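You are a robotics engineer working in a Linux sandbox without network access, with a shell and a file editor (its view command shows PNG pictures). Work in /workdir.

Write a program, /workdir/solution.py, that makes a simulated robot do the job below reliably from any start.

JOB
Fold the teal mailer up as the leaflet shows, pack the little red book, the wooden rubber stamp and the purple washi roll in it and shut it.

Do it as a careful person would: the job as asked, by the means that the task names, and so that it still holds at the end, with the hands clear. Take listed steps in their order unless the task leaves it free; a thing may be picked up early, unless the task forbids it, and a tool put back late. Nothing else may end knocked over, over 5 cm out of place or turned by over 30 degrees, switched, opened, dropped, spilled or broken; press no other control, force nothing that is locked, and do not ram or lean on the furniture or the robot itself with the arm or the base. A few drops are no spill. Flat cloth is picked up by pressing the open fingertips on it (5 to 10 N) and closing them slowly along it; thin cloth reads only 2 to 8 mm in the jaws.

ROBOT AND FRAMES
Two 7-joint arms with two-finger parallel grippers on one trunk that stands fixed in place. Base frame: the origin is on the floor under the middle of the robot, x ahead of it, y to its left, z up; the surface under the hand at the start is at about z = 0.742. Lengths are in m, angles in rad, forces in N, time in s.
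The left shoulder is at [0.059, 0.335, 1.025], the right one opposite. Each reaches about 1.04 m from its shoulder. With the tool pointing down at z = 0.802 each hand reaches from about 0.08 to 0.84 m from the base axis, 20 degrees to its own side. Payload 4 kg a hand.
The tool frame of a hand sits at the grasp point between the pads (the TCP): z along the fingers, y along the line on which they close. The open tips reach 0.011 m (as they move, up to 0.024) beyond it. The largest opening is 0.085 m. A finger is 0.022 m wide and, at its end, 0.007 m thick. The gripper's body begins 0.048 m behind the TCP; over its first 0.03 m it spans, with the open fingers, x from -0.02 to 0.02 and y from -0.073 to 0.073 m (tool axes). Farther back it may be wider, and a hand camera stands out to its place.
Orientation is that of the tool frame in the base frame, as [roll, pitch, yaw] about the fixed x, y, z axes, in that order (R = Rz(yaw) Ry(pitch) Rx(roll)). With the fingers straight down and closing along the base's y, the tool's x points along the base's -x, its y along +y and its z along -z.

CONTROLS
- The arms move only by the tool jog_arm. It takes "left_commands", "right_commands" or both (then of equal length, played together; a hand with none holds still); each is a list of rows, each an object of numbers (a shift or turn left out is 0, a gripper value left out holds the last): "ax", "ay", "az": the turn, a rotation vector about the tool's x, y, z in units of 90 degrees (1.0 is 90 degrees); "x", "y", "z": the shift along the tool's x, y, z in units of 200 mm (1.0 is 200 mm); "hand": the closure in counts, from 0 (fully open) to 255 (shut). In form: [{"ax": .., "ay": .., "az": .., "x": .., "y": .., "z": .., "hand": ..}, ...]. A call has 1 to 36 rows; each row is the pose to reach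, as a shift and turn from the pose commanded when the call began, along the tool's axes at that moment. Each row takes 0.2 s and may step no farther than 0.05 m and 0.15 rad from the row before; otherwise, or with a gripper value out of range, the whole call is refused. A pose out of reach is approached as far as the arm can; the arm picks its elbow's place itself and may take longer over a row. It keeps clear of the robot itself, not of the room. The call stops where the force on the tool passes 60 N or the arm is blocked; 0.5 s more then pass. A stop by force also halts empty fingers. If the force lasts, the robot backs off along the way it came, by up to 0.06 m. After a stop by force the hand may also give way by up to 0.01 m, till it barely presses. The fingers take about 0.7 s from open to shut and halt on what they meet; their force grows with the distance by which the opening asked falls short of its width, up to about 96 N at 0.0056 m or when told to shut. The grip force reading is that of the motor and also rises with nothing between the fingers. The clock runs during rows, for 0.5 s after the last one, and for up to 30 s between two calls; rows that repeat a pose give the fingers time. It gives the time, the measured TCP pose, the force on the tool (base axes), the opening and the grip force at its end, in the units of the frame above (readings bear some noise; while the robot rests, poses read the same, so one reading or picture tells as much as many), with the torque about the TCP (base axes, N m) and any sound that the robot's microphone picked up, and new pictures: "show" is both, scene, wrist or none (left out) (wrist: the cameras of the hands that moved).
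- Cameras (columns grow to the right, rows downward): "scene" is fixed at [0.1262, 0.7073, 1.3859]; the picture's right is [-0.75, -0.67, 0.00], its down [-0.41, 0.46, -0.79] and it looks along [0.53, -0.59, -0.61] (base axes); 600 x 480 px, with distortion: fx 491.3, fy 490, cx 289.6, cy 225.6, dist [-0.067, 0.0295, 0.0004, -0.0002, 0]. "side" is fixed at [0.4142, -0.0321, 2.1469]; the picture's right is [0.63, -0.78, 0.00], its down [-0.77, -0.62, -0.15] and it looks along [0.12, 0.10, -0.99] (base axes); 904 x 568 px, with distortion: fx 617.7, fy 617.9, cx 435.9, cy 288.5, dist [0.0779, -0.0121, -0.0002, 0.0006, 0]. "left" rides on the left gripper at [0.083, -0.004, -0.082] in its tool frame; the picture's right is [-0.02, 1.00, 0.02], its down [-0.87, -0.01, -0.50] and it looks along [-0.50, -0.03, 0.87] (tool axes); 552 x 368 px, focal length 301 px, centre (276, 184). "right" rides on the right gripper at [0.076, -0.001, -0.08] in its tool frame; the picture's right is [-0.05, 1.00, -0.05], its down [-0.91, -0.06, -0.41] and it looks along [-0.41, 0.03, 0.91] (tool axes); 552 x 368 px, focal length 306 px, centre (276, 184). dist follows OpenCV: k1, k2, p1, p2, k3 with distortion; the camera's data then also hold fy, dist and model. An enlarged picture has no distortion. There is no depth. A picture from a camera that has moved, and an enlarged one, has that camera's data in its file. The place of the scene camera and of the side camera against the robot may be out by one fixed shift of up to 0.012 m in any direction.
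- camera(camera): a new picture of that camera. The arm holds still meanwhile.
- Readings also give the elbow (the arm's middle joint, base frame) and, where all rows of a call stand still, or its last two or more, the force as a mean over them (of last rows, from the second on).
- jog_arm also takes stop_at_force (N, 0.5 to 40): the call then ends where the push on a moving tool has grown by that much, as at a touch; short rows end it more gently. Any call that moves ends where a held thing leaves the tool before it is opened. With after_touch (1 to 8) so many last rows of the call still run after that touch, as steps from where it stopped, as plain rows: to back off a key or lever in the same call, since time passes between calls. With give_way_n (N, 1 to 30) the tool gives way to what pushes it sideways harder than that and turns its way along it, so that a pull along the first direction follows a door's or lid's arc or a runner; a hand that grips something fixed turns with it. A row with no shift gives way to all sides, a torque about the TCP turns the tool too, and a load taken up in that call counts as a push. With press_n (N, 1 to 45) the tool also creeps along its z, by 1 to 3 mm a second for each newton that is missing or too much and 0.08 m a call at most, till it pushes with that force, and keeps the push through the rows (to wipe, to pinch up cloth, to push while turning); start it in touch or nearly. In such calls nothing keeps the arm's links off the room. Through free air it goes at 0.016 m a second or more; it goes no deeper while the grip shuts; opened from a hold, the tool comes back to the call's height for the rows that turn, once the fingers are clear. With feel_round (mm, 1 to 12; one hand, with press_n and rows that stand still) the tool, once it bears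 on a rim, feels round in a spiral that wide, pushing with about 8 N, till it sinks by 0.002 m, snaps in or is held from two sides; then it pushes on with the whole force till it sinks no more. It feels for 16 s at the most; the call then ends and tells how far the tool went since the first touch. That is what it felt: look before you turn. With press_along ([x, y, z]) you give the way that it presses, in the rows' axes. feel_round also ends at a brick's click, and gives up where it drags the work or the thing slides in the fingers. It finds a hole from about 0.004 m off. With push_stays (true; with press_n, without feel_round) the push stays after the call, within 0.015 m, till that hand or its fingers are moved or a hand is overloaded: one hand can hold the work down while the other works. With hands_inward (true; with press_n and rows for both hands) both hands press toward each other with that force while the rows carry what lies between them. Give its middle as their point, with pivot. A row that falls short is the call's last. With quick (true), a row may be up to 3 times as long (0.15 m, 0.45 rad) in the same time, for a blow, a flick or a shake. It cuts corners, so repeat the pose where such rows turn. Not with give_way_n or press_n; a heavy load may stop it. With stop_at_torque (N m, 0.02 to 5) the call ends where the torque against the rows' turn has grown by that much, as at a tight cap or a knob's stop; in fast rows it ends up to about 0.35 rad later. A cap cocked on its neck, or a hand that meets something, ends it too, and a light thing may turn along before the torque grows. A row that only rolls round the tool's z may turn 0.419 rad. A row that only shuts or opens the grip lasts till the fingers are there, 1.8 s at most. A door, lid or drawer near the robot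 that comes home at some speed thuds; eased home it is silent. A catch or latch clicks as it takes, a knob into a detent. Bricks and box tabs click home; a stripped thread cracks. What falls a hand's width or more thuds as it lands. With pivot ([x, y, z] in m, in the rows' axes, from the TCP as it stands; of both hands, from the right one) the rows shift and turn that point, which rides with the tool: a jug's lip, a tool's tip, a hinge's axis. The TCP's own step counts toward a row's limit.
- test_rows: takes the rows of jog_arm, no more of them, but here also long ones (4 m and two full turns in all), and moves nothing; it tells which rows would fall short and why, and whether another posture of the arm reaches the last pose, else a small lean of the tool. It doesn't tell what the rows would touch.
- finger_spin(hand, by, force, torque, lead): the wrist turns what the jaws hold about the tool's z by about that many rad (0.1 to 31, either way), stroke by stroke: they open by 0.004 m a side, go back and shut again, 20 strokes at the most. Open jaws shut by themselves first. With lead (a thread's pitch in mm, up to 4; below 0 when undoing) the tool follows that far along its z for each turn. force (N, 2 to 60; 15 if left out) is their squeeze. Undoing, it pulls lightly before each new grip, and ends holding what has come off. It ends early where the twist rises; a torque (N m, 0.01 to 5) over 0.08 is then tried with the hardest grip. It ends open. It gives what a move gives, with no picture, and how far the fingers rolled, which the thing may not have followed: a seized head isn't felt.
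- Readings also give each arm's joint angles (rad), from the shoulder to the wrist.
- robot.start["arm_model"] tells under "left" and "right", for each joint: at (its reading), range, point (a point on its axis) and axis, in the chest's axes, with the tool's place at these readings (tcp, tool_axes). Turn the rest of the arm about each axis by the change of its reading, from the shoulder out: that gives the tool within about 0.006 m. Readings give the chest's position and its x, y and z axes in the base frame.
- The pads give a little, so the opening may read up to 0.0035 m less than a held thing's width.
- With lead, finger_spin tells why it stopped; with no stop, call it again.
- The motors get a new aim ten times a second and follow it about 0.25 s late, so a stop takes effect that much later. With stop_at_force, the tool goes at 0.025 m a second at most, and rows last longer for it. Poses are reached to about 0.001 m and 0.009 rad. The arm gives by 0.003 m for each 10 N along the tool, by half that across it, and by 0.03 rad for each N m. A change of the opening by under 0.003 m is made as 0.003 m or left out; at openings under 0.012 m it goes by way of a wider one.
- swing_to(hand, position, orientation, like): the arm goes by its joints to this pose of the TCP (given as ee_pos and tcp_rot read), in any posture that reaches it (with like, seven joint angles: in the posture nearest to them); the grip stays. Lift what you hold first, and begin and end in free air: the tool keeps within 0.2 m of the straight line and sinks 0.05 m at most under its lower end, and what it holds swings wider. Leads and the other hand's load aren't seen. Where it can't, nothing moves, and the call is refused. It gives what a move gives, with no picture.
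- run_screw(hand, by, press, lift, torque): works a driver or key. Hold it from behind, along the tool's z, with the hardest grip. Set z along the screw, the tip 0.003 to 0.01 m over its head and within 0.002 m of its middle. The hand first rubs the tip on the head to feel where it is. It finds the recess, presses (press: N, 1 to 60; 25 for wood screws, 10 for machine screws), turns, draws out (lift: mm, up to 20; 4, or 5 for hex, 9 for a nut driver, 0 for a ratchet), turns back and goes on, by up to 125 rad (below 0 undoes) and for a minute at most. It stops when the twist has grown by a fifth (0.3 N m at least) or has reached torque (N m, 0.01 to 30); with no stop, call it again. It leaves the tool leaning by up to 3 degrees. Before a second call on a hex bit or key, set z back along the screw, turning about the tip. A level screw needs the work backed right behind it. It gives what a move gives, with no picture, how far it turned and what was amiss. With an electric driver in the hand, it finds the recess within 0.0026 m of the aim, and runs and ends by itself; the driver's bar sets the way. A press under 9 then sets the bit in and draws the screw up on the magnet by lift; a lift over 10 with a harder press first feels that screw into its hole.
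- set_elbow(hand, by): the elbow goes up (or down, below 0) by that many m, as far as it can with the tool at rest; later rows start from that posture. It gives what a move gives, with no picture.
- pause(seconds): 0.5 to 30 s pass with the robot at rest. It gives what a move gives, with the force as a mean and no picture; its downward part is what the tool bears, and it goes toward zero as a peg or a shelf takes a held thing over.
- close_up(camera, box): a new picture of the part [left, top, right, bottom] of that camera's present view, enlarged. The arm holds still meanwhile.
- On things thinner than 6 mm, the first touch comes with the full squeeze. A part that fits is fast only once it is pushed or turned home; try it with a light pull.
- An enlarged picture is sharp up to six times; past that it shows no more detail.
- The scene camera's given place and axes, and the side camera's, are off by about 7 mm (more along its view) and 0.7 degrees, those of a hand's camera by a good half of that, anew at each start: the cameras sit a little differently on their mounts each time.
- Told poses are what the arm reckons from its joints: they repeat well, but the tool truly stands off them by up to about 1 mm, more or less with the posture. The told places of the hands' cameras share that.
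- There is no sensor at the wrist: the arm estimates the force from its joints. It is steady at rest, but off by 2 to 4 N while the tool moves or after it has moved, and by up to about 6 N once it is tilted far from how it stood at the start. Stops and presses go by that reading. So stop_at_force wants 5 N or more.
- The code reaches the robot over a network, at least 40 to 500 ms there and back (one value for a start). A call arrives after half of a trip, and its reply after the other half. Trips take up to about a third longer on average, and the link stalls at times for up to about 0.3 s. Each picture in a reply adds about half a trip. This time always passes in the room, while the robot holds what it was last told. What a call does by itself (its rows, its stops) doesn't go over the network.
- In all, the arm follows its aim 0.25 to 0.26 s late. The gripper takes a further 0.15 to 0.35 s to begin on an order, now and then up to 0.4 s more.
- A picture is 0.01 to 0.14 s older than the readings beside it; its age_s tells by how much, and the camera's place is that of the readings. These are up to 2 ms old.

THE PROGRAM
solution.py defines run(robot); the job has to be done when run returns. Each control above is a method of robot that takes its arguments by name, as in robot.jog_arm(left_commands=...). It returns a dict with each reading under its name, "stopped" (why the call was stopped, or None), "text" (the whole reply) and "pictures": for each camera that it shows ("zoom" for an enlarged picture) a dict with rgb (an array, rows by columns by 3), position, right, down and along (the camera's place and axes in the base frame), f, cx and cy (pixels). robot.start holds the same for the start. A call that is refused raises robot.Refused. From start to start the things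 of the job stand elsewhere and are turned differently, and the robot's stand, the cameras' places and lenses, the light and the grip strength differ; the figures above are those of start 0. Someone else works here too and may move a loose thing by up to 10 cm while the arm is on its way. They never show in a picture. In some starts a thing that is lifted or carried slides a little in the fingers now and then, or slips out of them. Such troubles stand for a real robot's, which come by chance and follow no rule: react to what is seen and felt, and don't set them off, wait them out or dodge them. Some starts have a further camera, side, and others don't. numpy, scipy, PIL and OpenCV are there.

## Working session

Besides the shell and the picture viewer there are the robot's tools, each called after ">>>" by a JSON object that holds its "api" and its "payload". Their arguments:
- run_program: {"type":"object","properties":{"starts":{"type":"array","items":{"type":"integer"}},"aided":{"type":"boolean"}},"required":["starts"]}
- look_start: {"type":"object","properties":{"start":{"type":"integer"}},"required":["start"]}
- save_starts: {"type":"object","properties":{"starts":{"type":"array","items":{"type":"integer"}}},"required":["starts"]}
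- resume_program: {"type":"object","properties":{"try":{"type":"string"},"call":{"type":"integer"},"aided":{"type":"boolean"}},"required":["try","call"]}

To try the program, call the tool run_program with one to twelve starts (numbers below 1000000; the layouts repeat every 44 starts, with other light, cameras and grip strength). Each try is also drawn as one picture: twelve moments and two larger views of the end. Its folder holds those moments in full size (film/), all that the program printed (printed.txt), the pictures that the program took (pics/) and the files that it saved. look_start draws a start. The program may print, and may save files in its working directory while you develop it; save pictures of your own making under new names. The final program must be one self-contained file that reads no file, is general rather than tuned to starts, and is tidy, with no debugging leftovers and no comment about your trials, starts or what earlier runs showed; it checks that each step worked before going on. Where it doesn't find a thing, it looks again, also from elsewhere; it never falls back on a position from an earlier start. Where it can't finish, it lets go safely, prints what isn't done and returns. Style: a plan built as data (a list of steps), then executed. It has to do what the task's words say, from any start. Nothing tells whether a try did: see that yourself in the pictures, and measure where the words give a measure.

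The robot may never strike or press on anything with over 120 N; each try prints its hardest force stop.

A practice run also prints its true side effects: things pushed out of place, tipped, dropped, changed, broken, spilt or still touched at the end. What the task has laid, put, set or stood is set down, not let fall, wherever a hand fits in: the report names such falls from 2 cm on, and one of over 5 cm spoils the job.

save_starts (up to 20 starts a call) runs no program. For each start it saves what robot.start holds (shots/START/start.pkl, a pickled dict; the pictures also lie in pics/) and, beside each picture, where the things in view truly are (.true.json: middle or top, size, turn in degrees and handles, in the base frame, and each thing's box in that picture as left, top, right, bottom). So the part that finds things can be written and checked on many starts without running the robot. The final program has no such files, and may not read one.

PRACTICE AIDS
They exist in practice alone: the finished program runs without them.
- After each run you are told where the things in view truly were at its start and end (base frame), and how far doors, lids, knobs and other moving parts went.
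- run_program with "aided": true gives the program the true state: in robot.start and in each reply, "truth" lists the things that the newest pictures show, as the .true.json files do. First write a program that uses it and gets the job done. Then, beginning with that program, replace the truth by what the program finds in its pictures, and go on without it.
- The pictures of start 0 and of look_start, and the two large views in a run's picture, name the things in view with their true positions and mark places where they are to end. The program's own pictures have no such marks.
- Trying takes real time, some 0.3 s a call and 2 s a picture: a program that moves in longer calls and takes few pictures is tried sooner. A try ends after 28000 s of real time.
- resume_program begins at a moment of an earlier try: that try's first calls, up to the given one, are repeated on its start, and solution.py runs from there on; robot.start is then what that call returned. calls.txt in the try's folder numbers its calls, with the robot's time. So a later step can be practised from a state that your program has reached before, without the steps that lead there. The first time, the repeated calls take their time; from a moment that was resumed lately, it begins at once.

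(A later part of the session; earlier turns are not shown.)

>>> {"api": "run_program", "payload": {"starts": [34,78,37,81,125,10,23,26,33], "aided": true}}

```text
start 34: the program ran to its end; ended at 742 s after 400 calls; force stops 0; side effects: none; picture: runs/059_start34/film.png
truly, at the start (base frame, m): teal mailer middle [0.469, 0.221, 0.75], turned -127.0 degrees; little red book middle [0.473, -0.264, 0.762], turned 17.0 degrees; teal mailer inside top [0.472, 0.218, 0.751], turned -127.0 degrees; wooden rubber stamp middle [0.384, -0.26, 0.763], turned 79.0 degrees; purple washi roll middle [0.304, -0.265, 0.762], turned 114.0 degrees; order board middle [0.404, -0.259, 0.756], turned -96.0 degrees; teal mailer right outer wall middle [0.388, 0.112, 0.75], turned to -0.0 degrees (shut 90.0, open 0.0); teal mailer right front ear middle [0.321, 0.18, 0.75], turned to -0.0 degrees (shut 90.0, open 0.0); teal mailer front wall middle [0.392, 0.278, 0.75], turned to 0.0 degrees (shut 90.0, open 0.0); teal mailer right wall top middle [0.364, 0.081, 0.75], turned to 0.0 degrees (shut 90.0, open 0.0); teal mailer right back ear middle [0.471, 0.067, 0.75], turned to 0.0 degrees (shut 90.0, open 0.0); teal mailer back wall middle [0.545, 0.163, 0.75], turned to -0.0 degrees (shut 90.0, open 0.0); teal mailer right inner wall middle [0.34, 0.049, 0.75], turned to 0.0 degrees (shut 90.0, open 0.0); folded red t-shirt middle [0.616, -0.505, 0.778]; teal mailer right lid wing middle [0.552, 0.016, 0.75], turned to 0.0 degrees (shut 90.0, open 0.0); teal mailer left outer wall middle [0.55, 0.329, 0.75], turned to -0.0 degrees (shut 90.0, open 0.0)
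truly, at the end (base frame, m): teal mailer middle [0.503, 0.201, 0.75], turned -90.0 degrees; little red book middle [0.505, 0.25, 0.759], turned 177.0 degrees; teal mailer inside top [0.507, 0.201, 0.751], turned -90.0 degrees; wooden rubber stamp middle [0.478, 0.174, 0.76], turned 90.0 degrees; purple washi roll middle [0.53, 0.172, 0.759], turned -37.0 degrees; teal mailer left wall top middle [0.504, 0.296, 0.823], turned to 86.6 degrees (shut 90.0, open 0.0); teal mailer right wall top middle [0.502, 0.105, 0.823], turned to 86.3 degrees (shut 90.0, open 0.0); teal mailer left lid wing middle [0.506, 0.286, 0.793], turned to 94.2 degrees (shut 90.0, open 0.0); teal mailer lid middle [0.504, 0.201, 0.82], turned to 91.5 degrees (shut 90.0, open 0.0); teal mailer left front ear middle [0.471, 0.296, 0.785], turned to 89.5 degrees (shut 90.0, open 0.0); teal mailer right back ear middle [0.534, 0.105, 0.785], turned to 89.5 degrees (shut 90.0, open 0.0); teal mailer left inner wall middle [0.504, 0.292, 0.787], turned to 92.8 degrees (shut 90.0, open 0.0); teal mailer left outer wall middle [0.504, 0.299, 0.787], turned to 89.6 degrees (shut 90.0, open 0.0); teal mailer right outer wall middle [0.502, 0.102, 0.787], turned to 89.6 degrees (shut 90.0, open 0.0); teal mailer right lid wing middle [0.504, 0.115, 0.793], turned to 92.9 degrees (shut 90.0, open 0.0); teal mailer left back ear middle [0.536, 0.296, 0.785], turned to 89.5 degrees (shut 90.0, open 0.0)
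truly, parts that move: teal mailer right outer wall turns from 90 (shut) to 0 (open) degrees: -0 at the start, -0 to 90.3 on the way, 89.6 at the end; teal mailer right front ear turns from 90 (shut) to 0 (open) degrees: -0 at the start, -78.9 to 172 on the way, 89.5 at the end; teal mailer front wall turns from 90 (shut) to 0 (open) degrees: 0 at the start, 0 to 161.7 on the way, 89.4 at the end; teal mailer right wall top turns from 90 (shut) to 0 (open) degrees: 0 at the start, -0.5 to 99 on the way, 86.3 at the end; teal mailer right back ear turns from 90 (shut) to 0 (open) degrees: 0 at the start, -78.8 to 164.5 on the way, 89.5 at the end; teal mailer back wall turns from 90 (shut) to 0 (open) degrees: -0 at the start, -0 to 163.2 on the way, 90.8 at the end; teal mailer right inner wall turns from 90 (shut) to 0 (open) degrees: 0 at the start, 0 to 109.9 on the way, 93.1 at the end; teal mailer right lid wing turns from 90 (shut) to 0 (open) degrees: 0 at the start, 0 to 158.6 on the way, 92.9 at the end

start 78: the program ran to its end; ended at 681 s after 386 calls; force stops 0; side effects: none; picture: runs/059_start78/film.png
truly, at the start (base frame, m): teal mailer middle [0.469, 0.221, 0.75], turned -127.0 degrees; little red book middle [0.473, -0.264, 0.762], turned 17.0 degrees; teal mailer inside top [0.472, 0.218, 0.751], turned -127.0 degrees; wooden rubber stamp middle [0.384, -0.26, 0.763], turned 79.0 degrees; purple washi roll middle [0.304, -0.265, 0.762], turned 114.0 degrees; teal mailer back wall middle [0.545, 0.163, 0.75], turned to -0.0 degrees (shut 90.0, open 0.0); teal mailer right back ear middle [0.471, 0.067, 0.75], turned to 0.0 degrees (shut 90.0, open 0.0); teal mailer lid middle [0.62, 0.107, 0.75], turned to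 -0.0 degrees (shut 90.0, open 0.0); teal mailer right lid wing middle [0.552, 0.016, 0.75], turned to 0.0 degrees (shut 90.0, open 0.0); teal mailer right outer wall middle [0.388, 0.112, 0.75], turned to -0.0 degrees (shut 90.0, open 0.0); teal mailer left back ear middle [0.617, 0.261, 0.75], turned to 0.0 degrees (shut 90.0, open 0.0); teal mailer right wall top middle [0.364, 0.081, 0.75], turned to 0.0 degrees (shut 90.0, open 0.0); teal mailer left lid wing middle [0.689, 0.199, 0.75], turned to 0.0 degrees (shut 90.0, open 0.0); teal mailer left outer wall middle [0.55, 0.329, 0.75], turned to -0.0 degrees (shut 90.0, open 0.0); teal mailer front wall middle [0.392, 0.278, 0.75], turned to 0.0 degrees (shut 90.0, open 0.0); order board middle [0.404, -0.259, 0.756], turned -96.0 degrees
truly, at the end (base frame, m): teal mailer middle [0.493, 0.198, 0.75], turned -90.0 degrees; little red book middle [0.492, 0.251, 0.759], turned 178.0 degrees; teal mailer inside top [0.497, 0.198, 0.751], turned -90.0 degrees; wooden rubber stamp middle [0.465, 0.171, 0.76], turned 90.0 degrees; purple washi roll middle [0.518, 0.168, 0.759], turned -36.0 degrees; teal mailer left wall top middle [0.493, 0.294, 0.823], turned to 88.0 degrees (shut 90.0, open 0.0); teal mailer right wall top middle [0.493, 0.103, 0.823], turned to 87.5 degrees (shut 90.0, open 0.0); teal mailer left lid wing middle [0.495, 0.284, 0.793], turned to 93.5 degrees (shut 90.0, open 0.0); teal mailer lid middle [0.493, 0.198, 0.82], turned to 91.5 degrees (shut 90.0, open 0.0); teal mailer left front ear middle [0.46, 0.294, 0.785], turned to 89.5 degrees (shut 90.0, open 0.0); teal mailer right back ear middle [0.525, 0.103, 0.785], turned to 89.5 degrees (shut 90.0, open 0.0); teal mailer left inner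 wall middle [0.493, 0.29, 0.787], turned to 91.4 degrees (shut 90.0, open 0.0); teal mailer left outer wall middle [0.493, 0.297, 0.787], turned to 89.6 degrees (shut 90.0, open 0.0); teal mailer right outer wall middle [0.493, 0.1, 0.787], turned to 89.6 degrees (shut 90.0, open 0.0); teal mailer left back ear middle [0.525, 0.293, 0.785], turned to 89.5 degrees (shut 90.0, open 0.0); teal mailer right lid wing middle [0.495, 0.113, 0.793], turned to 93.5 degrees (shut 90.0, open 0.0)
truly, parts that move: teal mailer back wall turns from 90 (shut) to 0 (open) degrees: -0 at the start, -0 to 163.1 on the way, 90.8 at the end; teal mailer right back ear turns from 90 (shut) to 0 (open) degrees: 0 at the start, -78.8 to 164.3 on the way, 89.5 at the end; teal mailer lid turns from 90 (shut) to 0 (open) degrees: -0 at the start, -26.4 to 91.5 on the way, 91.5 at the end; teal mailer right lid wing turns from 90 (shut) to 0 (open) degrees: 0 at the start, 0 to 161 on the way, 93.5 at the end; teal mailer right outer wall turns from 90 (shut) to 0 (open) degrees: -0 at the start, -0 to 90.4 on the way, 89.6 at the end; teal mailer left back ear turns from 90 (shut) to 0 (open) degrees: 0 at the start, -78.8 to 166.5 on the way, 89.5 at the end; teal mailer right wall top turns from 90 (shut) to 0 (open) degrees: 0 at the start, -0.4 to 99.2 on the way, 87.5 at the end; teal mailer left lid wing turns from 90 (shut) to 0 (open) degrees: 0 at the start, 0 to 160.1 on the way, 93.5 at the end

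start 37: the program ran to its end; ended at 811 s after 382 calls; force stops 0; side effects: none; picture: runs/059_start37/film.png
truly, at the start (base frame, m): teal mailer middle [0.389, 0.376, 0.738], turned -75.0 degrees; little red book middle [0.59, -0.016, 0.75], turned 92.0 degrees; teal mailer inside top [0.393, 0.377, 0.739], turned -75.0 degrees; wooden rubber stamp middle [0.494, -0.039, 0.751], turned -95.0 degrees; purple washi roll middle [0.414, -0.028, 0.75], turned -152.0 degrees; order board middle [0.502, -0.025, 0.743], turned -80.0 degrees; teal mailer right inner wall middle [0.443, 0.169, 0.738], turned to 0.0 degrees (shut 90.0, open 0.0); teal mailer back wall middle [0.481, 0.4, 0.738], turned to -0.0 degrees (shut 90.0, open 0.0); teal mailer lid middle [0.572, 0.424, 0.738], turned to -0.0 degrees (shut 90.0, open 0.0); teal mailer left back ear middle [0.449, 0.517, 0.738], turned to 0.0 degrees (shut 90.0, open 0.0); teal mailer right wall top middle [0.433, 0.207, 0.738], turned to 0.0 degrees (shut 90.0, open 0.0); teal mailer right back ear middle [0.51, 0.282, 0.738], turned to 0.0 degrees (shut 90.0, open 0.0); teal mailer left lid wing middle [0.543, 0.534, 0.738], turned to 0.0 degrees (shut 90.0, open 0.0); teal mailer left outer wall middle [0.355, 0.506, 0.738], turned to -0.0 degrees (shut 90.0, open 0.0); teal mailer right front ear middle [0.328, 0.235, 0.738], turned to -0.0 degrees (shut 90.0, open 0.0); teal mailer right lid wing middle [0.601, 0.313, 0.738], turned to 0.0 degrees (shut 90.0, open 0.0)
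truly, at the end (base frame, m): teal mailer middle [0.429, 0.27, 0.738], turned -90.0 degrees; little red book middle [0.434, 0.313, 0.747], turned -2.0 degrees; teal mailer inside top [0.433, 0.27, 0.739], turned -90.0 degrees; wooden rubber stamp middle [0.406, 0.243, 0.748], turned -91.0 degrees; purple washi roll middle [0.457, 0.241, 0.747], turned -124.0 degrees; teal mailer left wall top middle [0.43, 0.366, 0.811], turned to 85.8 degrees (shut 90.0, open 0.0); teal mailer right wall top middle [0.428, 0.175, 0.811], turned to 86.2 degrees (shut 90.0, open 0.0); teal mailer left lid wing middle [0.431, 0.355, 0.781], turned to 93.9 degrees (shut 90.0, open 0.0); teal mailer lid middle [0.429, 0.27, 0.808], turned to 91.5 degrees (shut 90.0, open 0.0); teal mailer left front ear middle [0.397, 0.366, 0.773], turned to 89.5 degrees (shut 90.0, open 0.0); teal mailer right back ear middle [0.46, 0.175, 0.772], turned to 89.5 degrees (shut 90.0, open 0.0); teal mailer left inner wall middle [0.43, 0.362, 0.775], turned to 93.6 degrees (shut 90.0, open 0.0); teal mailer left outer wall middle [0.43, 0.369, 0.774], turned to 89.6 degrees (shut 90.0, open 0.0); order board middle [0.499, -0.02, 0.743], turned -83.0 degrees; teal mailer right outer wall middle [0.428, 0.172, 0.774], turned to 89.6 degrees (shut 90.0, open 0.0); teal mailer right lid wing middle [0.43, 0.184, 0.781], turned to 92.1 degrees (shut 90.0, open 0.0)
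truly, parts that move: teal mailer right inner wall turns from 90 (shut) to 0 (open) degrees: 0 at the start, 0 to 109.8 on the way, 93.2 at the end; teal mailer back wall turns from 90 (shut) to 0 (open) degrees: -0 at the start, -0 to 163 on the way, 90.8 at the end; teal mailer lid turns from 90 (shut) to 0 (open) degrees: -0 at the start, -39.1 to 91.5 on the way, 91.5 at the end; teal mailer left back ear turns from 90 (shut) to 0 (open) degrees: 0 at the start, -78.8 to 166 on the way, 89.5 at the end; teal mailer right wall top turns from 90 (shut) to 0 (open) degrees: 0 at the start, -0.4 to 98.5 on the way, 86.2 at the end; teal mailer right back ear turns from 90 (shut) to 0 (open) degrees: 0 at the start, -78.8 to 162.3 on the way, 89.5 at the end; teal mailer left lid wing turns from 90 (shut) to 0 (open) degrees: 0 at the start, 0 to 161.4 on the way, 93.9 at the end; teal mailer left outer wall turns from 90 (shut) to 0 (open) degrees: -0 at the start, -0 to 90.3 on the way, 89.6 at the end

start 81: the program ran to its end; ended at 822 s after 385 calls; force stops 0; side effects: none; picture: runs/059_start81/film.png
truly, at the start (base frame, m): teal mailer middle [0.389, 0.376, 0.738], turned -75.0 degrees; little red book middle [0.59, -0.016, 0.75], turned 92.0 degrees; teal mailer inside top [0.393, 0.377, 0.739], turned -75.0 degrees; wooden rubber stamp middle [0.494, -0.039, 0.751], turned -95.0 degrees; purple washi roll middle [0.414, -0.028, 0.75], turned -152.0 degrees; order board middle [0.502, -0.025, 0.743], turned -80.0 degrees; teal mailer back wall middle [0.481, 0.4, 0.738], turned to -0.0 degrees (shut 90.0, open 0.0); teal mailer left back ear middle [0.449, 0.517, 0.738], turned to 0.0 degrees (shut 90.0, open 0.0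); teal mailer lid middle [0.572, 0.424, 0.738], turned to -0.0 degrees (shut 90.0, open 0.0); teal mailer left lid wing middle [0.543, 0.534, 0.738], turned to 0.0 degrees (shut 90.0, open 0.0); teal mailer left outer wall middle [0.355, 0.506, 0.738], turned to -0.0 degrees (shut 90.0, open 0.0); teal mailer right back ear middle [0.51, 0.282, 0.738], turned to 0.0 degrees (shut 90.0, open 0.0); teal mailer right lid wing middle [0.601, 0.313, 0.738], turned to 0.0 degrees (shut 90.0, open 0.0); teal mailer left wall top middle [0.344, 0.545, 0.738], turned to 0.0 degrees (shut 90.0, open 0.0); teal mailer right outer wall middle [0.423, 0.245, 0.738], turned to -0.0 degrees (shut 90.0, open 0.0); teal mailer front wall middle [0.297, 0.352, 0.738], turned to 0.0 degrees (shut 90.0, open 0.0)
truly, at the end (base frame, m): teal mailer middle [0.434, 0.27, 0.738], turned -91.0 degrees; little red book middle [0.442, 0.318, 0.747], turned -4.0 degrees; wooden rubber stamp middle [0.409, 0.244, 0.748], turned -91.0 degrees; purple washi roll middle [0.461, 0.24, 0.747], turned -126.0 degrees; teal mailer left wall top middle [0.435, 0.365, 0.811], turned to 88.2 degrees (shut 90.0, open 0.0); teal mailer right wall top middle [0.432, 0.175, 0.811], turned to 87.3 degrees (shut 90.0, open 0.0); teal mailer left lid wing middle [0.437, 0.354, 0.781], turned to 96.2 degrees (shut 90.0, open 0.0); teal mailer lid middle [0.434, 0.27, 0.808], turned to 91.5 degrees (shut 90.0, open 0.0); teal mailer left front ear middle [0.402, 0.366, 0.773], turned to 89.5 degrees (shut 90.0, open 0.0); teal mailer left inner wall middle [0.435, 0.361, 0.775], turned to 91.2 degrees (shut 90.0, open 0.0); teal mailer left outer wall middle [0.435, 0.369, 0.774], turned to 89.6 degrees (shut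 90.0, open 0.0); teal mailer right outer wall middle [0.432, 0.172, 0.774], turned to 89.6 degrees (shut 90.0, open 0.0); order board middle [0.498, -0.021, 0.743], turned -83.0 degrees; teal mailer right lid wing middle [0.434, 0.185, 0.781], turned to 94.2 degrees (shut 90.0, open 0.0); teal mailer left back ear middle [0.467, 0.365, 0.772], turned to 89.5 degrees (shut 90.0, open 0.0); teal mailer right inner wall middle [0.432, 0.179, 0.775], turned to 92.1 degrees (shut 90.0, open 0.0)
truly, parts that move: teal mailer back wall turns from 90 (shut) to 0 (open) degrees: -0 at the start, -0 to 163.1 on the way, 90.8 at the end; teal mailer left back ear turns from 90 (shut) to 0 (open) degrees: 0 at the start, -78.8 to 165.2 on the way, 89.5 at the end; teal mailer lid turns from 90 (shut) to 0 (open) degrees: -0 at the start, -26.4 to 91.5 on the way, 91.5 at the end; teal mailer left lid wing turns from 90 (shut) to 0 (open) degrees: 0 at the start, 0 to 164.4 on the way, 96.2 at the end; teal mailer left outer wall turns from 90 (shut) to 0 (open) degrees: -0 at the start, -0 to 90.4 on the way, 89.6 at the end; teal mailer right back ear turns from 90 (shut) to 0 (open) degrees: 0 at the start, -78.8 to 163.9 on the way, 89.5 at the end; teal mailer right lid wing turns from 90 (shut) to 0 (open) degrees: 0 at the start, 0 to 160.4 on the way, 94.2 at the end; teal mailer left wall top turns from 90 (shut) to 0 (open) degrees: 0 at the start, 0 to 99.2 on the way, 88.2 at the end

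start 125: the program ran to its end; ended at 672 s after 385 calls; force stops 0; side effects: none; picture: runs/059_start125/film.png
truly, at the start (base frame, m): teal mailer middle [0.389, 0.376, 0.738], turned -75.0 degrees; little red book middle [0.59, -0.016, 0.75], turned 92.0 degrees; teal mailer inside top [0.393, 0.377, 0.739], turned -75.0 degrees; wooden rubber stamp middle [0.494, -0.039, 0.751], turned -95.0 degrees; purple washi roll middle [0.414, -0.028, 0.75], turned -152.0 degrees; teal mailer back wall middle [0.481, 0.4, 0.738], turned to -0.0 degrees (shut 90.0, open 0.0); teal mailer left back ear middle [0.449, 0.517, 0.738], turned to 0.0 degrees (shut 90.0, open 0.0); teal mailer lid middle [0.572, 0.424, 0.738], turned to -0.0 degrees (shut 90.0, open 0.0); order board middle [0.502, -0.025, 0.743], turned -80.0 degrees; teal mailer left outer wall middle [0.355, 0.506, 0.738], turned to -0.0 degrees (shut 90.0, open 0.0); teal mailer left lid wing middle [0.543, 0.534, 0.738], turned to 0.0 degrees (shut 90.0, open 0.0); teal mailer right back ear middle [0.51, 0.282, 0.738], turned to 0.0 degrees (shut 90.0, open 0.0); teal mailer left wall top middle [0.344, 0.545, 0.738], turned to 0.0 degrees (shut 90.0, open 0.0); teal mailer front wall middle [0.297, 0.352, 0.738], turned to 0.0 degrees (shut 90.0, open 0.0); teal mailer right lid wing middle [0.601, 0.313, 0.738], turned to 0.0 degrees (shut 90.0, open 0.0); teal mailer right outer wall middle [0.423, 0.245, 0.738], turned to -0.0 degrees (shut 90.0, open 0.0)
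truly, at the end (base frame, m): teal mailer middle [0.429, 0.273, 0.738], turned -91.0 degrees; little red book middle [0.43, 0.319, 0.747], turned -3.0 degrees; teal mailer inside top [0.433, 0.273, 0.739], turned -91.0 degrees; wooden rubber stamp middle [0.399, 0.246, 0.748], turned -91.0 degrees; teal mailer left wall top middle [0.43, 0.368, 0.811], turned to 87.4 degrees (shut 90.0, open 0.0); teal mailer right wall top middle [0.427, 0.177, 0.811], turned to 85.7 degrees (shut 90.0, open 0.0); teal mailer left lid wing middle [0.431, 0.358, 0.781], turned to 92.7 degrees (shut 90.0, open 0.0); teal mailer lid middle [0.429, 0.273, 0.808], turned to 91.5 degrees (shut 90.0, open 0.0); teal mailer left front ear middle [0.397, 0.368, 0.773], turned to 89.5 degrees (shut 90.0, open 0.0); teal mailer right back ear middle [0.459, 0.177, 0.772], turned to 89.5 degrees (shut 90.0, open 0.0); teal mailer left inner wall middle [0.43, 0.364, 0.775], turned to 92.0 degrees (shut 90.0, open 0.0); teal mailer left outer wall middle [0.43, 0.371, 0.774], turned to 89.6 degrees (shut 90.0, open 0.0); order board middle [0.503, -0.02, 0.743], turned -83.0 degrees; teal mailer right outer wall middle [0.427, 0.174, 0.774], turned to 89.6 degrees (shut 90.0, open 0.0); teal mailer left back ear middle [0.462, 0.367, 0.772], turned to 89.5 degrees (shut 90.0, open 0.0); teal mailer right lid wing middle [0.429, 0.187, 0.781], turned to 93.8 degrees (shut 90.0, open 0.0)
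truly, parts that move: teal mailer back wall turns from 90 (shut) to 0 (open) degrees: -0 at the start, -0 to 163 on the way, 90.8 at the end; teal mailer left back ear turns from 90 (shut) to 0 (open) degrees: 0 at the start, -78.8 to 163.8 on the way, 89.5 at the end; teal mailer lid turns from 90 (shut) to 0 (open) degrees: -0 at the start, -26.1 to 91.5 on the way, 91.5 at the end; teal mailer left outer wall turns from 90 (shut) to 0 (open) degrees: -0 at the start, -0 to 90.4 on the way, 89.6 at the end; teal mailer left lid wing turns from 90 (shut) to 0 (open) degrees: 0 at the start, 0 to 158.6 on the way, 92.7 at the end; teal mailer right back ear turns from 90 (shut) to 0 (open) degrees: 0 at the start, -78.8 to 162.1 on the way, 89.5 at the end; teal mailer left wall top turns from 90 (shut) to 0 (open) degrees: 0 at the start, 0 to 99 on the way, 87.4 at the end; teal mailer front wall turns from 90 (shut) to 0 (open) degrees: 0 at the start, 0 to 161.5 on the way, 89.4 at the end

start 10: the program ran to its end; ended at 796 s after 392 calls; force stops 0; side effects: none; picture: runs/059_start10/film.png
truly, at the start (base frame, m): teal mailer middle [0.549, 0.338, 0.745], turned -120.0 degrees; little red book middle [0.617, -0.069, 0.757], turned 22.0 degrees; teal mailer inside top [0.553, 0.336, 0.747], turned -120.0 degrees; wooden rubber stamp middle [0.54, -0.074, 0.758], turned -66.0 degrees; purple washi roll middle [0.43, -0.046, 0.758], turned -7.0 degrees; order board middle [0.533, -0.063, 0.751], turned -89.0 degrees; folded red t-shirt middle [0.732, -0.263, 0.774]; teal mailer right front ear middle [0.407, 0.279, 0.745], turned to -0.0 degrees (shut 90.0, open 0.0); teal mailer front wall middle [0.467, 0.385, 0.745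], turned to 0.0 degrees (shut 90.0, open 0.0); folded red t-shirt middle [0.736, -0.255, 0.754]; teal mailer right outer wall middle [0.482, 0.221, 0.745], turned to -0.0 degrees (shut 90.0, open 0.0); teal mailer right wall top middle [0.462, 0.186, 0.745], turned to 0.0 degrees (shut 90.0, open 0.0); teal mailer right inner wall middle [0.443, 0.152, 0.745], turned to 0.0 degrees (shut 90.0, open 0.0); teal mailer left front ear middle [0.528, 0.49, 0.745], turned to -0.0 degrees (shut 90.0, open 0.0); teal mailer right back ear middle [0.571, 0.186, 0.745], turned to 0.0 degrees (shut 90.0, open 0.0); teal mailer back wall middle [0.632, 0.29, 0.745], turned to -0.0 degrees (shut 90.0, open 0.0)
truly, at the end (base frame, m): teal mailer middle [0.488, 0.229, 0.745], turned -90.0 degrees; little red book middle [0.495, 0.272, 0.754], turned 179.0 degrees; wooden rubber stamp middle [0.466, 0.202, 0.755], turned 91.0 degrees; purple washi roll middle [0.518, 0.2, 0.755], turned 23.0 degrees; teal mailer left wall top middle [0.487, 0.324, 0.819], turned to 86.9 degrees (shut 90.0, open 0.0); teal mailer right wall top middle [0.489, 0.134, 0.819], turned to 85.8 degrees (shut 90.0, open 0.0); teal mailer left lid wing middle [0.489, 0.315, 0.789], turned to 91.7 degrees (shut 90.0, open 0.0); teal mailer right back ear middle [0.521, 0.134, 0.78], turned to 89.5 degrees (shut 90.0, open 0.0); teal mailer lid middle [0.488, 0.229, 0.816], turned to 91.5 degrees (shut 90.0, open 0.0); teal mailer left front ear middle [0.455, 0.324, 0.781], turned to 89.5 degrees (shut 90.0, open 0.0); teal mailer left inner wall middle [0.487, 0.32, 0.783], turned to 92.6 degrees (shut 90.0, open 0.0); teal mailer left outer wall middle [0.487, 0.328, 0.782], turned to 89.6 degrees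 (shut 90.0, open 0.0); teal mailer right outer wall middle [0.489, 0.13, 0.782], turned to 89.6 degrees (shut 90.0, open 0.0); teal mailer right lid wing middle [0.49, 0.144, 0.789], turned to 94.3 degrees (shut 90.0, open 0.0); teal mailer right inner wall middle [0.488, 0.138, 0.783], turned to 93.6 degrees (shut 90.0, open 0.0); teal mailer left back ear middle [0.519, 0.324, 0.78], turned to 89.5 degrees (shut 90.0, open 0.0)
truly, parts that move: teal mailer right front ear turns from 90 (shut) to 0 (open) degrees: -0 at the start, -78.6 to 171.9 on the way, 89.5 at the end; teal mailer front wall turns from 90 (shut) to 0 (open) degrees: 0 at the start, 0 to 161.4 on the way, 89.4 at the end; teal mailer right outer wall turns from 90 (shut) to 0 (open) degrees: -0 at the start, -0 to 90.3 on the way, 89.6 at the end; teal mailer right wall top turns from 90 (shut) to 0 (open) degrees: 0 at the start, -0.1 to 98.4 on the way, 85.8 at the end; teal mailer right inner wall turns from 90 (shut) to 0 (open) degrees: 0 at the start, 0 to 110.7 on the way, 93.6 at the end; teal mailer left front ear turns from 90 (shut) to 0 (open) degrees: -0 at the start, -78.6 to 172 on the way, 89.5 at the end; teal mailer right back ear turns from 90 (shut) to 0 (open) degrees: 0 at the start, -78.8 to 164.5 on the way, 89.5 at the end; teal mailer back wall turns from 90 (shut) to 0 (open) degrees: -0 at the start, -0 to 163 on the way, 90.8 at the end

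start 23: the program ran to its end; ended at 793 s after 424 calls; force stops 0; side effects: none; picture: runs/059_start23/film.png
truly, at the start (base frame, m): teal mailer middle [0.311, 0.249, 0.75], turned -87.0 degrees; little red book middle [0.556, -0.06, 0.762], turned 51.0 degrees; teal mailer inside top [0.315, 0.25, 0.751], turned -87.0 degrees; wooden rubber stamp middle [0.447, -0.069, 0.763], turned 16.0 degrees; purple washi roll middle [0.365, -0.065, 0.763], turned -48.0 degrees; order board middle [0.466, -0.064, 0.756], turned -88.0 degrees; teal mailer left lid wing middle [0.495, 0.372, 0.75], turned to 0.0 degrees (shut 90.0, open 0.0); folded red t-shirt middle [0.613, -0.257, 0.778]; teal mailer left back ear middle [0.399, 0.375, 0.75], turned to 0.0 degrees (shut 90.0, open 0.0); folded red t-shirt middle [0.616, -0.249, 0.758]; teal mailer left wall top middle [0.303, 0.424, 0.75], turned to 0.0 degrees (shut 90.0, open 0.0); teal mailer left outer wall middle [0.305, 0.384, 0.75], turned to -0.0 degrees (shut 90.0, open 0.0); teal mailer lid middle [0.5, 0.258, 0.75], turned to -0.0 degrees (shut 90.0, open 0.0); teal mailer left inner wall middle [0.301, 0.463, 0.75], turned to 0.0 degrees (shut 90.0, open 0.0); teal mailer back wall middle [0.406, 0.254, 0.75], turned to -0.0 degrees (shut 90.0, open 0.0); teal mailer tuck flap middle [0.59, 0.262, 0.75], turned to -0.0 degrees (shut 90.0, open 0.0)
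truly, at the end (base frame, m): teal mailer middle [0.509, 0.211, 0.75], turned -91.0 degrees; little red book middle [0.511, 0.257, 0.759], turned 178.0 degrees; teal mailer inside top [0.513, 0.211, 0.751], turned -91.0 degrees; wooden rubber stamp middle [0.482, 0.187, 0.76], turned 90.0 degrees; purple washi roll middle [0.531, 0.182, 0.759], turned -17.0 degrees; teal mailer left wall top middle [0.509, 0.306, 0.823], turned to 86.4 degrees (shut 90.0, open 0.0); teal mailer right wall top middle [0.508, 0.116, 0.823], turned to 86.6 degrees (shut 90.0, open 0.0); teal mailer left lid wing middle [0.511, 0.297, 0.793], turned to 92.2 degrees (shut 90.0, open 0.0); teal mailer lid middle [0.509, 0.211, 0.82], turned to 91.5 degrees (shut 90.0, open 0.0); teal mailer left front ear middle [0.477, 0.306, 0.785], turned to 89.8 degrees (shut 90.0, open 0.0); teal mailer right back ear middle [0.54, 0.115, 0.785], turned to 89.5 degrees (shut 90.0, open 0.0); teal mailer left inner wall middle [0.509, 0.302, 0.787], turned to 93.0 degrees (shut 90.0, open 0.0); teal mailer left outer wall middle [0.51, 0.309, 0.787], turned to 89.6 degrees (shut 90.0, open 0.0); teal mailer right outer wall middle [0.507, 0.112, 0.787], turned to 89.6 degrees (shut 90.0, open 0.0); teal mailer right lid wing middle [0.509, 0.126, 0.793], turned to 93.7 degrees (shut 90.0, open 0.0); teal mailer right inner wall middle [0.508, 0.119, 0.787], turned to 92.8 degrees (shut 90.0, open 0.0)
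truly, parts that move: teal mailer left lid wing turns from 90 (shut) to 0 (open) degrees: 0 at the start, 0 to 157.5 on the way, 92.2 at the end; teal mailer left back ear turns from 90 (shut) to 0 (open) degrees: 0 at the start, -43.9 to 160.1 on the way, 89.5 at the end; teal mailer left wall top turns from 90 (shut) to 0 (open) degrees: 0 at the start, 0 to 99.2 on the way, 86.4 at the end; teal mailer left outer wall turns from 90 (shut) to 0 (open) degrees: -0 at the start, -0 to 90.4 on the way, 89.6 at the end; teal mailer lid turns from 90 (shut) to 0 (open) degrees: -0 at the start, -7.8 to 91.5 on the way, 91.5 at the end; teal mailer left inner wall turns from 90 (shut) to 0 (open) degrees: 0 at the start, 0 to 108.3 on the way, 93 at the end; teal mailer back wall turns from 90 (shut) to 0 (open) degrees: -0 at the start, -0 to 153.5 on the way, 90.8 at the end; teal mailer tuck flap turns from 90 (shut) to 0 (open) degrees: -0 at the start, -0.4 to 116.3 on the way, 88.2 at the end

start 26: the program ran to its end; ended at 709 s after 406 calls; force stops 0; side effects: none; picture: runs/059_start26/film.png
truly, at the start (base frame, m): teal mailer middle [0.413, 0.16, 0.743], turned -127.0 degrees; little red book middle [0.472, -0.267, 0.755], turned -158.0 degrees; teal mailer inside top [0.416, 0.158, 0.745], turned -127.0 degrees; wooden rubber stamp middle [0.38, -0.25, 0.756], turned 30.0 degrees; purple washi roll middle [0.322, -0.217, 0.756], turned 159.0 degrees; teal mailer back wall middle [0.489, 0.103, 0.743], turned to -0.0 degrees (shut 90.0, open 0.0); teal mailer left back ear middle [0.561, 0.201, 0.743], turned to 0.0 degrees (shut 90.0, open 0.0); teal mailer lid middle [0.564, 0.046, 0.743], turned to -0.0 degrees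 (shut 90.0, open 0.0); teal mailer left lid wing middle [0.633, 0.138, 0.743], turned to 0.0 degrees (shut 90.0, open 0.0); teal mailer left outer wall middle [0.494, 0.268, 0.743], turned to -0.0 degrees (shut 90.0, open 0.0); teal mailer left wall top middle [0.518, 0.3, 0.743], turned to 0.0 degrees (shut 90.0, open 0.0); teal mailer right back ear middle [0.415, 0.007, 0.743], turned to 0.0 degrees (shut 90.0, open 0.0); teal mailer left inner wall middle [0.541, 0.331, 0.743], turned to 0.0 degrees (shut 90.0, open 0.0); teal mailer tuck flap middle [0.636, -0.008, 0.743], turned to -0.0 degrees (shut 90.0, open 0.0); teal mailer right lid wing middle [0.495, -0.045, 0.743], turned to 0.0 degrees (shut 90.0, open 0.0); teal mailer front wall middle [0.337, 0.217, 0.743], turned to 0.0 degrees (shut 90.0, open 0.0)
truly, at the end (base frame, m): teal mailer middle [0.526, 0.2, 0.743], turned -87.0 degrees; little red book middle [0.53, 0.249, 0.752], turned 1.0 degrees; teal mailer inside top [0.53, 0.2, 0.745], turned -87.0 degrees; wooden rubber stamp middle [0.505, 0.172, 0.753], turned 93.0 degrees; purple washi roll middle [0.557, 0.168, 0.753], turned -168.0 degrees; teal mailer left wall top middle [0.521, 0.295, 0.816], turned to 88.9 degrees (shut 90.0, open 0.0); teal mailer right wall top middle [0.53, 0.104, 0.816], turned to 90.1 degrees (shut 90.0, open 0.0); teal mailer left lid wing middle [0.522, 0.285, 0.79], turned to 92.4 degrees (shut 90.0, open 0.0); teal mailer lid middle [0.526, 0.2, 0.817], turned to 88.4 degrees (shut 90.0, open 0.0); teal mailer right back ear middle [0.562, 0.106, 0.778], turned to 89.5 degrees (shut 90.0, open 0.0); teal mailer left front ear middle [0.488, 0.293, 0.779], turned to 89.5 degrees (shut 90.0, open 0.0);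 teal mailer left inner wall middle [0.521, 0.291, 0.78], turned to 90.5 degrees (shut 90.0, open 0.0); teal mailer left outer wall middle [0.521, 0.298, 0.78], turned to 89.6 degrees (shut 90.0, open 0.0); teal mailer right outer wall middle [0.53, 0.101, 0.78], turned to 89.6 degrees (shut 90.0, open 0.0); teal mailer right lid wing middle [0.53, 0.114, 0.79], turned to 92.9 degrees (shut 90.0, open 0.0); teal mailer right inner wall middle [0.53, 0.108, 0.78], turned to 89.4 degrees (shut 90.0, open 0.0)
truly, parts that move: teal mailer back wall turns from 90 (shut) to 0 (open) degrees: -0 at the start, -0 to 151.1 on the way, 90.9 at the end; teal mailer left back ear turns from 90 (shut) to 0 (open) degrees: 0 at the start, -32.9 to 160.5 on the way, 89.5 at the end; teal mailer lid turns from 90 (shut) to 0 (open) degrees: -0 at the start, -2.9 to 91.5 on the way, 88.4 at the end; teal mailer left lid wing turns from 90 (shut) to 0 (open) degrees: 0 at the start, 0 to 157.9 on the way, 92.4 at the end; teal mailer left outer wall turns from 90 (shut) to 0 (open) degrees: -0 at the start, -0 to 90.4 on the way, 89.6 at the end; teal mailer left wall top turns from 90 (shut) to 0 (open) degrees: 0 at the start, 0 to 99.2 on the way, 88.9 at the end; teal mailer right back ear turns from 90 (shut) to 0 (open) degrees: 0 at the start, -32.9 to 162.2 on the way, 89.5 at the end; teal mailer left inner wall turns from 90 (shut) to 0 (open) degrees: 0 at the start, 0 to 109.9 on the way, 90.5 at the end

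start 33: the program ran to its end; ended at 847 s after 413 calls; force stops 0; side effects: none; picture: runs/059_start33/film.png
truly, at the start (base frame, m): teal mailer middle [0.356, 0.245, 0.742], turned -74.0 degrees; little red book middle [0.342, -0.292, 0.755], turned -105.0 degrees; teal mailer inside top [0.36, 0.246, 0.744], turned -74.0 degrees; wooden rubber stamp middle [0.348, -0.203, 0.756], turned 76.0 degrees; purple washi roll middle [0.331, -0.11, 0.755], turned 81.0 degrees; teal mailer lid middle [0.539, 0.295, 0.742], turned to -0.0 degrees (shut 90.0, open 0.0); teal mailer tuck flap middle [0.626, 0.32, 0.742], turned to -0.0 degrees (shut 90.0, open 0.0); teal mailer back wall middle [0.449, 0.27, 0.742], turned to -0.0 degrees (shut 90.0, open 0.0); teal mailer right lid wing middle [0.569, 0.185, 0.742], turned to 0.0 degrees (shut 90.0, open 0.0); teal mailer left lid wing middle [0.508, 0.405, 0.742], turned to 0.0 degrees (shut 90.0, open 0.0); folded red t-shirt middle [0.579, -0.34, 0.771]; teal mailer right back ear middle [0.48, 0.153, 0.742], turned to 0.0 degrees (shut 90.0, open 0.0); folded red t-shirt middle [0.58, -0.331, 0.751]; teal mailer left back ear middle [0.414, 0.387, 0.742], turned to 0.0 degrees (shut 90.0, open 0.0); order board middle [0.329, -0.21, 0.748], turned 180.0 degrees; teal mailer right inner wall middle [0.414, 0.038, 0.742], turned to 0.0 degrees (shut 90.0, open 0.0)
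truly, at the end (base frame, m): teal mailer middle [0.507, 0.201, 0.742], turned -90.0 degrees; little red book middle [0.518, 0.249, 0.751], turned -4.0 degrees; teal mailer inside top [0.511, 0.201, 0.744], turned -90.0 degrees; wooden rubber stamp middle [0.484, 0.174, 0.752], turned 90.0 degrees; purple washi roll middle [0.535, 0.172, 0.752], turned 171.0 degrees; teal mailer left wall top middle [0.506, 0.296, 0.815], turned to 87.3 degrees (shut 90.0, open 0.0); teal mailer right wall top middle [0.507, 0.106, 0.815], turned to 86.1 degrees (shut 90.0, open 0.0); teal mailer left lid wing middle [0.508, 0.287, 0.786], turned to 93.3 degrees (shut 90.0, open 0.0); teal mailer right back ear middle [0.539, 0.106, 0.777], turned to 89.5 degrees (shut 90.0, open 0.0); teal mailer lid middle [0.507, 0.201, 0.813], turned to 91.5 degrees (shut 90.0, open 0.0); teal mailer left front ear middle [0.473, 0.296, 0.778], turned to 89.5 degrees (shut 90.0, open 0.0); teal mailer left inner wall middle [0.506, 0.293, 0.78], turned to 92.1 degrees (shut 90.0, open 0.0); teal mailer left outer wall middle [0.506, 0.3, 0.779], turned to 89.6 degrees (shut 90.0, open 0.0); teal mailer right outer wall middle [0.507, 0.103, 0.779], turned to 89.6 degrees (shut 90.0, open 0.0); teal mailer right lid wing middle [0.509, 0.116, 0.786], turned to 94.3 degrees (shut 90.0, open 0.0); teal mailer right inner wall middle [0.507, 0.11, 0.78], turned to 93.3 degrees (shut 90.0, open 0.0)
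truly, parts that move: teal mailer lid turns from 90 (shut) to 0 (open) degrees: -0 at the start, -26.5 to 91.5 on the way, 91.5 at the end; teal mailer tuck flap turns from 90 (shut) to 0 (open) degrees: -0 at the start, -1.7 to 119.9 on the way, 88.1 at the end; teal mailer back wall turns from 90 (shut) to 0 (open) degrees: -0 at the start, -0 to 163.2 on the way, 90.8 at the end; teal mailer right lid wing turns from 90 (shut) to 0 (open) degrees: 0 at the start, 0 to 160.9 on the way, 94.3 at the end; teal mailer left lid wing turns from 90 (shut) to 0 (open) degrees: 0 at the start, 0 to 159.1 on the way, 93.3 at the end; teal mailer right back ear turns from 90 (shut) to 0 (open) degrees: 0 at the start, -78.8 to 163.7 on the way, 89.5 at the end; teal mailer left back ear turns from 90 (shut) to 0 (open) degrees: 0 at the start, -78.8 to 165.7 on the way, 89.5 at the end; teal mailer right inner wall turns from 90 (shut) to 0 (open) degrees: 0 at the start, 0 to 108.4 on the way, 93.3 at the end
```

```bash
cd /workdir; grep -l -E "Traceback|Failed|Error" runs/059_*/log.txt; grep -c "approached as" runs/059_*/log.txt; dev/s 59 26 29 32; dev/s 59 125 24 25
```

```text
runs/059_start10/log.txt:0
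runs/059_start125/log.txt:0
runs/059_start23/log.txt:0
runs/059_start26/log.txt:0
runs/059_start33/log.txt:0
runs/059_start34/log.txt:0
runs/059_start37/log.txt:0
runs/059_start78/log.txt:0
runs/059_start81/log.txt:0
# 059_start26
== 29 fold the tuck flap in
364 636s go_freely L(91.8 80.4 29.9) e(-0.3 0.4 -0.0) F(0 0 0) w0.0
367 LOOK(0 0 0) 0.95
368 638s back_the_box L(71.8 80.6 29.8) e(-0.2 0.5 -0.2) F(2 1 0) w0.0
369 644s fold_flap R(-19.9 -59.7 172.1) e(-0.7 0.2 0.2) F(1 0 1) w2.7 g75 T(0.4 -0.6 0.8)
370 647s stop_backing L(91.9 179.6 139.5) e(-0.1 -0.7 -0.5) F(2 2 0) w0.0
373 LOOK(11 0 0) 0.91 ERR(-1.4 0.6 0.3) lid=21 flap=85[82] stamp(-26 -25 12 -89)
== 30 change hands
374 653s go_freely L(7.7 -21.4 183.6) e(-0.0 -1.4 0.9) F(1 0 2) w52.3
375 654s take_ridge L(7.3 -20.2 168.3) e(-0.5 -0.2 0.5) F(1 2 3) w52.6
376 657s leave_flap R(-30.7 -59.7 175.0) e(0.1 -0.2 -0.7) F(2 -2 -1) w17.9
377 659s leave_flap R(-80.4 -154.8 161.8) e(-0.3 -0.3 -0.9) F(1 2 -1) w17.9
380 LOOK(8 -1 0) 0.91 ERR(-1.2 -0.3 0.1) lid=26 flap=70
381 665s go_freely R(91.7 -29.9 49.7) e(-0.3 0.1 -0.3) F(1 0 -1) w0.0
384 LOOK(3 1 0) 0.96 flap=67 book(1 49 10 -1)
385 667s back_the_box R(72.1 -29.9 49.8) e(0.0 0.1 -0.2) F(1 0 -2) w0.0
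== 31 tuck the flap in
386 670s lower_ridge L(-8.9 -20.8 120.8) e(-1.7 -0.8 0.9) F(-3 -1 4) w49.5 g2
389 LOOK(2 -1 0) 0.96 lid=45 flap=119 roll(27 -32 11 9)
390 676s lower_ridge L(-21.7 -20.0 92.1) e(-1.0 0.1 0.3) F(0 -1 5) w47.2 g3
393 LOOK(1 0 0) 0.92 lid=67 book(5 49 10 -2) stamp(-22 -27 11 -90)
394 682s tuck_flap_in L(-33.9 -20.6 79.1) e(-0.0 -0.8 0.4) F(0 -1 3) w62.4
395 685s stop_backing R(89.4 -185.0 159.6) e(-0.1 -0.5 -0.4) F(2 -1 -1) w0.0
398 LOOK(-2 -1 0) 0.92 lid=88 flap=88
== 32 press the lid home
399 688s press_lid_home L(-40.8 -0.6 99.8) e(-0.8 -0.5 -0.2) F(0 1 0) w0.0
400 696s press_lid_home L(-39.1 -1.6 71.9) e(0.7 -1.5 6.9) F(-2 -1 15) w0.0
401 703s press_lid_home L(-39.1 -1.6 71.9) e(0.7 -1.5 6.9) F(-2 -1 15) w0.0
402 705s press_lid_home L(-40.6 -0.6 84.7) e(-0.6 -0.5 -0.3) F(2 -1 -2) w0.0
403 708s press_lid_home L(-40.3 99.7 199.8) e(-0.4 -0.2 -0.2) F(1 -1 1) w0.0
406 LOOK(1 0 0) 0.91 roll(30 -33 11 9)
# 059_start125
== 24 pack the washi roll
280 496s go_freely R(-29.9 -265.2 110.1) e(0.1 -0.1 0.1) F(3 1 0) w85.1
281 498s home_in R(-29.9 -265.9 111.8) e(0.1 -0.9 -0.3) F(3 2 1) w70.0
282 499s go_freely R(-12.0 -298.3 112.4) e(-0.1 -0.3 0.3) F(2 0 -1) w70.0
283   FIND roll 0.85 (-10 -294 22 0) w48.9 ERR(0 1 0 0 -0) 
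284 500s go_freely R(-10.1 -293.5 42.1) e(-0.3 0.2 -0.4) F(2 -2 0) w70.0
285   FIND roll 0.79 (-9 -294 22 0) w47.3 ERR(1 0 0 0 -2) 
286 502s take R(-9.4 -294.5 34.1) e(-0.3 -0.0 0.0) F(3 0 -1) w57.2
287 503s take R(-8.7 -294.9 11.6) e(0.4 -0.3 -0.5) F(1 1 1) w57.2
288 506s take R(-8.6 -294.9 10.0) e(0.2 -0.2 -0.5) F(0 1 1) w48.8 g17
290 507s take R(-8.7 -294.7 42.6) e(0.1 -0.0 0.1) F(2 -1 -1) w48.8 g18
291 508s carry_in R(-29.7 -264.3 48.6) e(0.5 0.6 -0.1) F(1 1 -1) w48.8 g17
292 512s carry_in R(-15.1 -28.9 107.7) e(0.1 0.1 -0.1) F(1 -1 -2) w48.8 g18
295 LOOK(0 0 0) 0.93 stamp(-23 -27 12 -90) roll(-18 -30 111 56)
   SEAT 0.79 scale - 0 (-2.2 -0.5 3.3) tilt 8
297 514s carry_in R(30.4 -28.9 32.6) e(0.6 0.0 -0.1) F(1 0 -1) w48.8 g18
298 516s set_down R(30.1 -29.1 10.5) e(0.3 -0.2 0.8) F(2 0 1) w48.8 g17
299 518s set_down R(30.0 -29.2 10.5) e(0.4 -0.4 -0.2) F(3 -1 -1) w54.0
300 520s carry_in R(28.7 -28.7 84.7) e(-0.9 0.1 -1.0) F(2 0 -1) w54.0
301 521s box_is_fuller R(-15.0 -0.1 105.0) e(-0.1 -0.1 0.0) F(2 -1 -1) w84.8
303 524s box_is_fuller R(-29.6 -264.6 110.2) e(0.3 0.4 0.2) F(2 0 -1) w84.8
   COVERED 8128 True
== 25 take hold of the lid
304 527s go_freely L(85.4 107.7 249.3) e(-0.2 -0.1 0.1) F(-1 0 3) w60.8
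307 LOOK(2 1 0) 0.97 ERR(1.4 1.3 -0.1) roll(28 -30 11 56)
308 534s hold_flap L(81.5 59.8 233.9) e(-0.1 -0.1 -0.1) F(-1 -4 3) w2.9 g59
311 LOOK(0 0 0) 0.97 ERR(1.7 1.6 -0.1)
```

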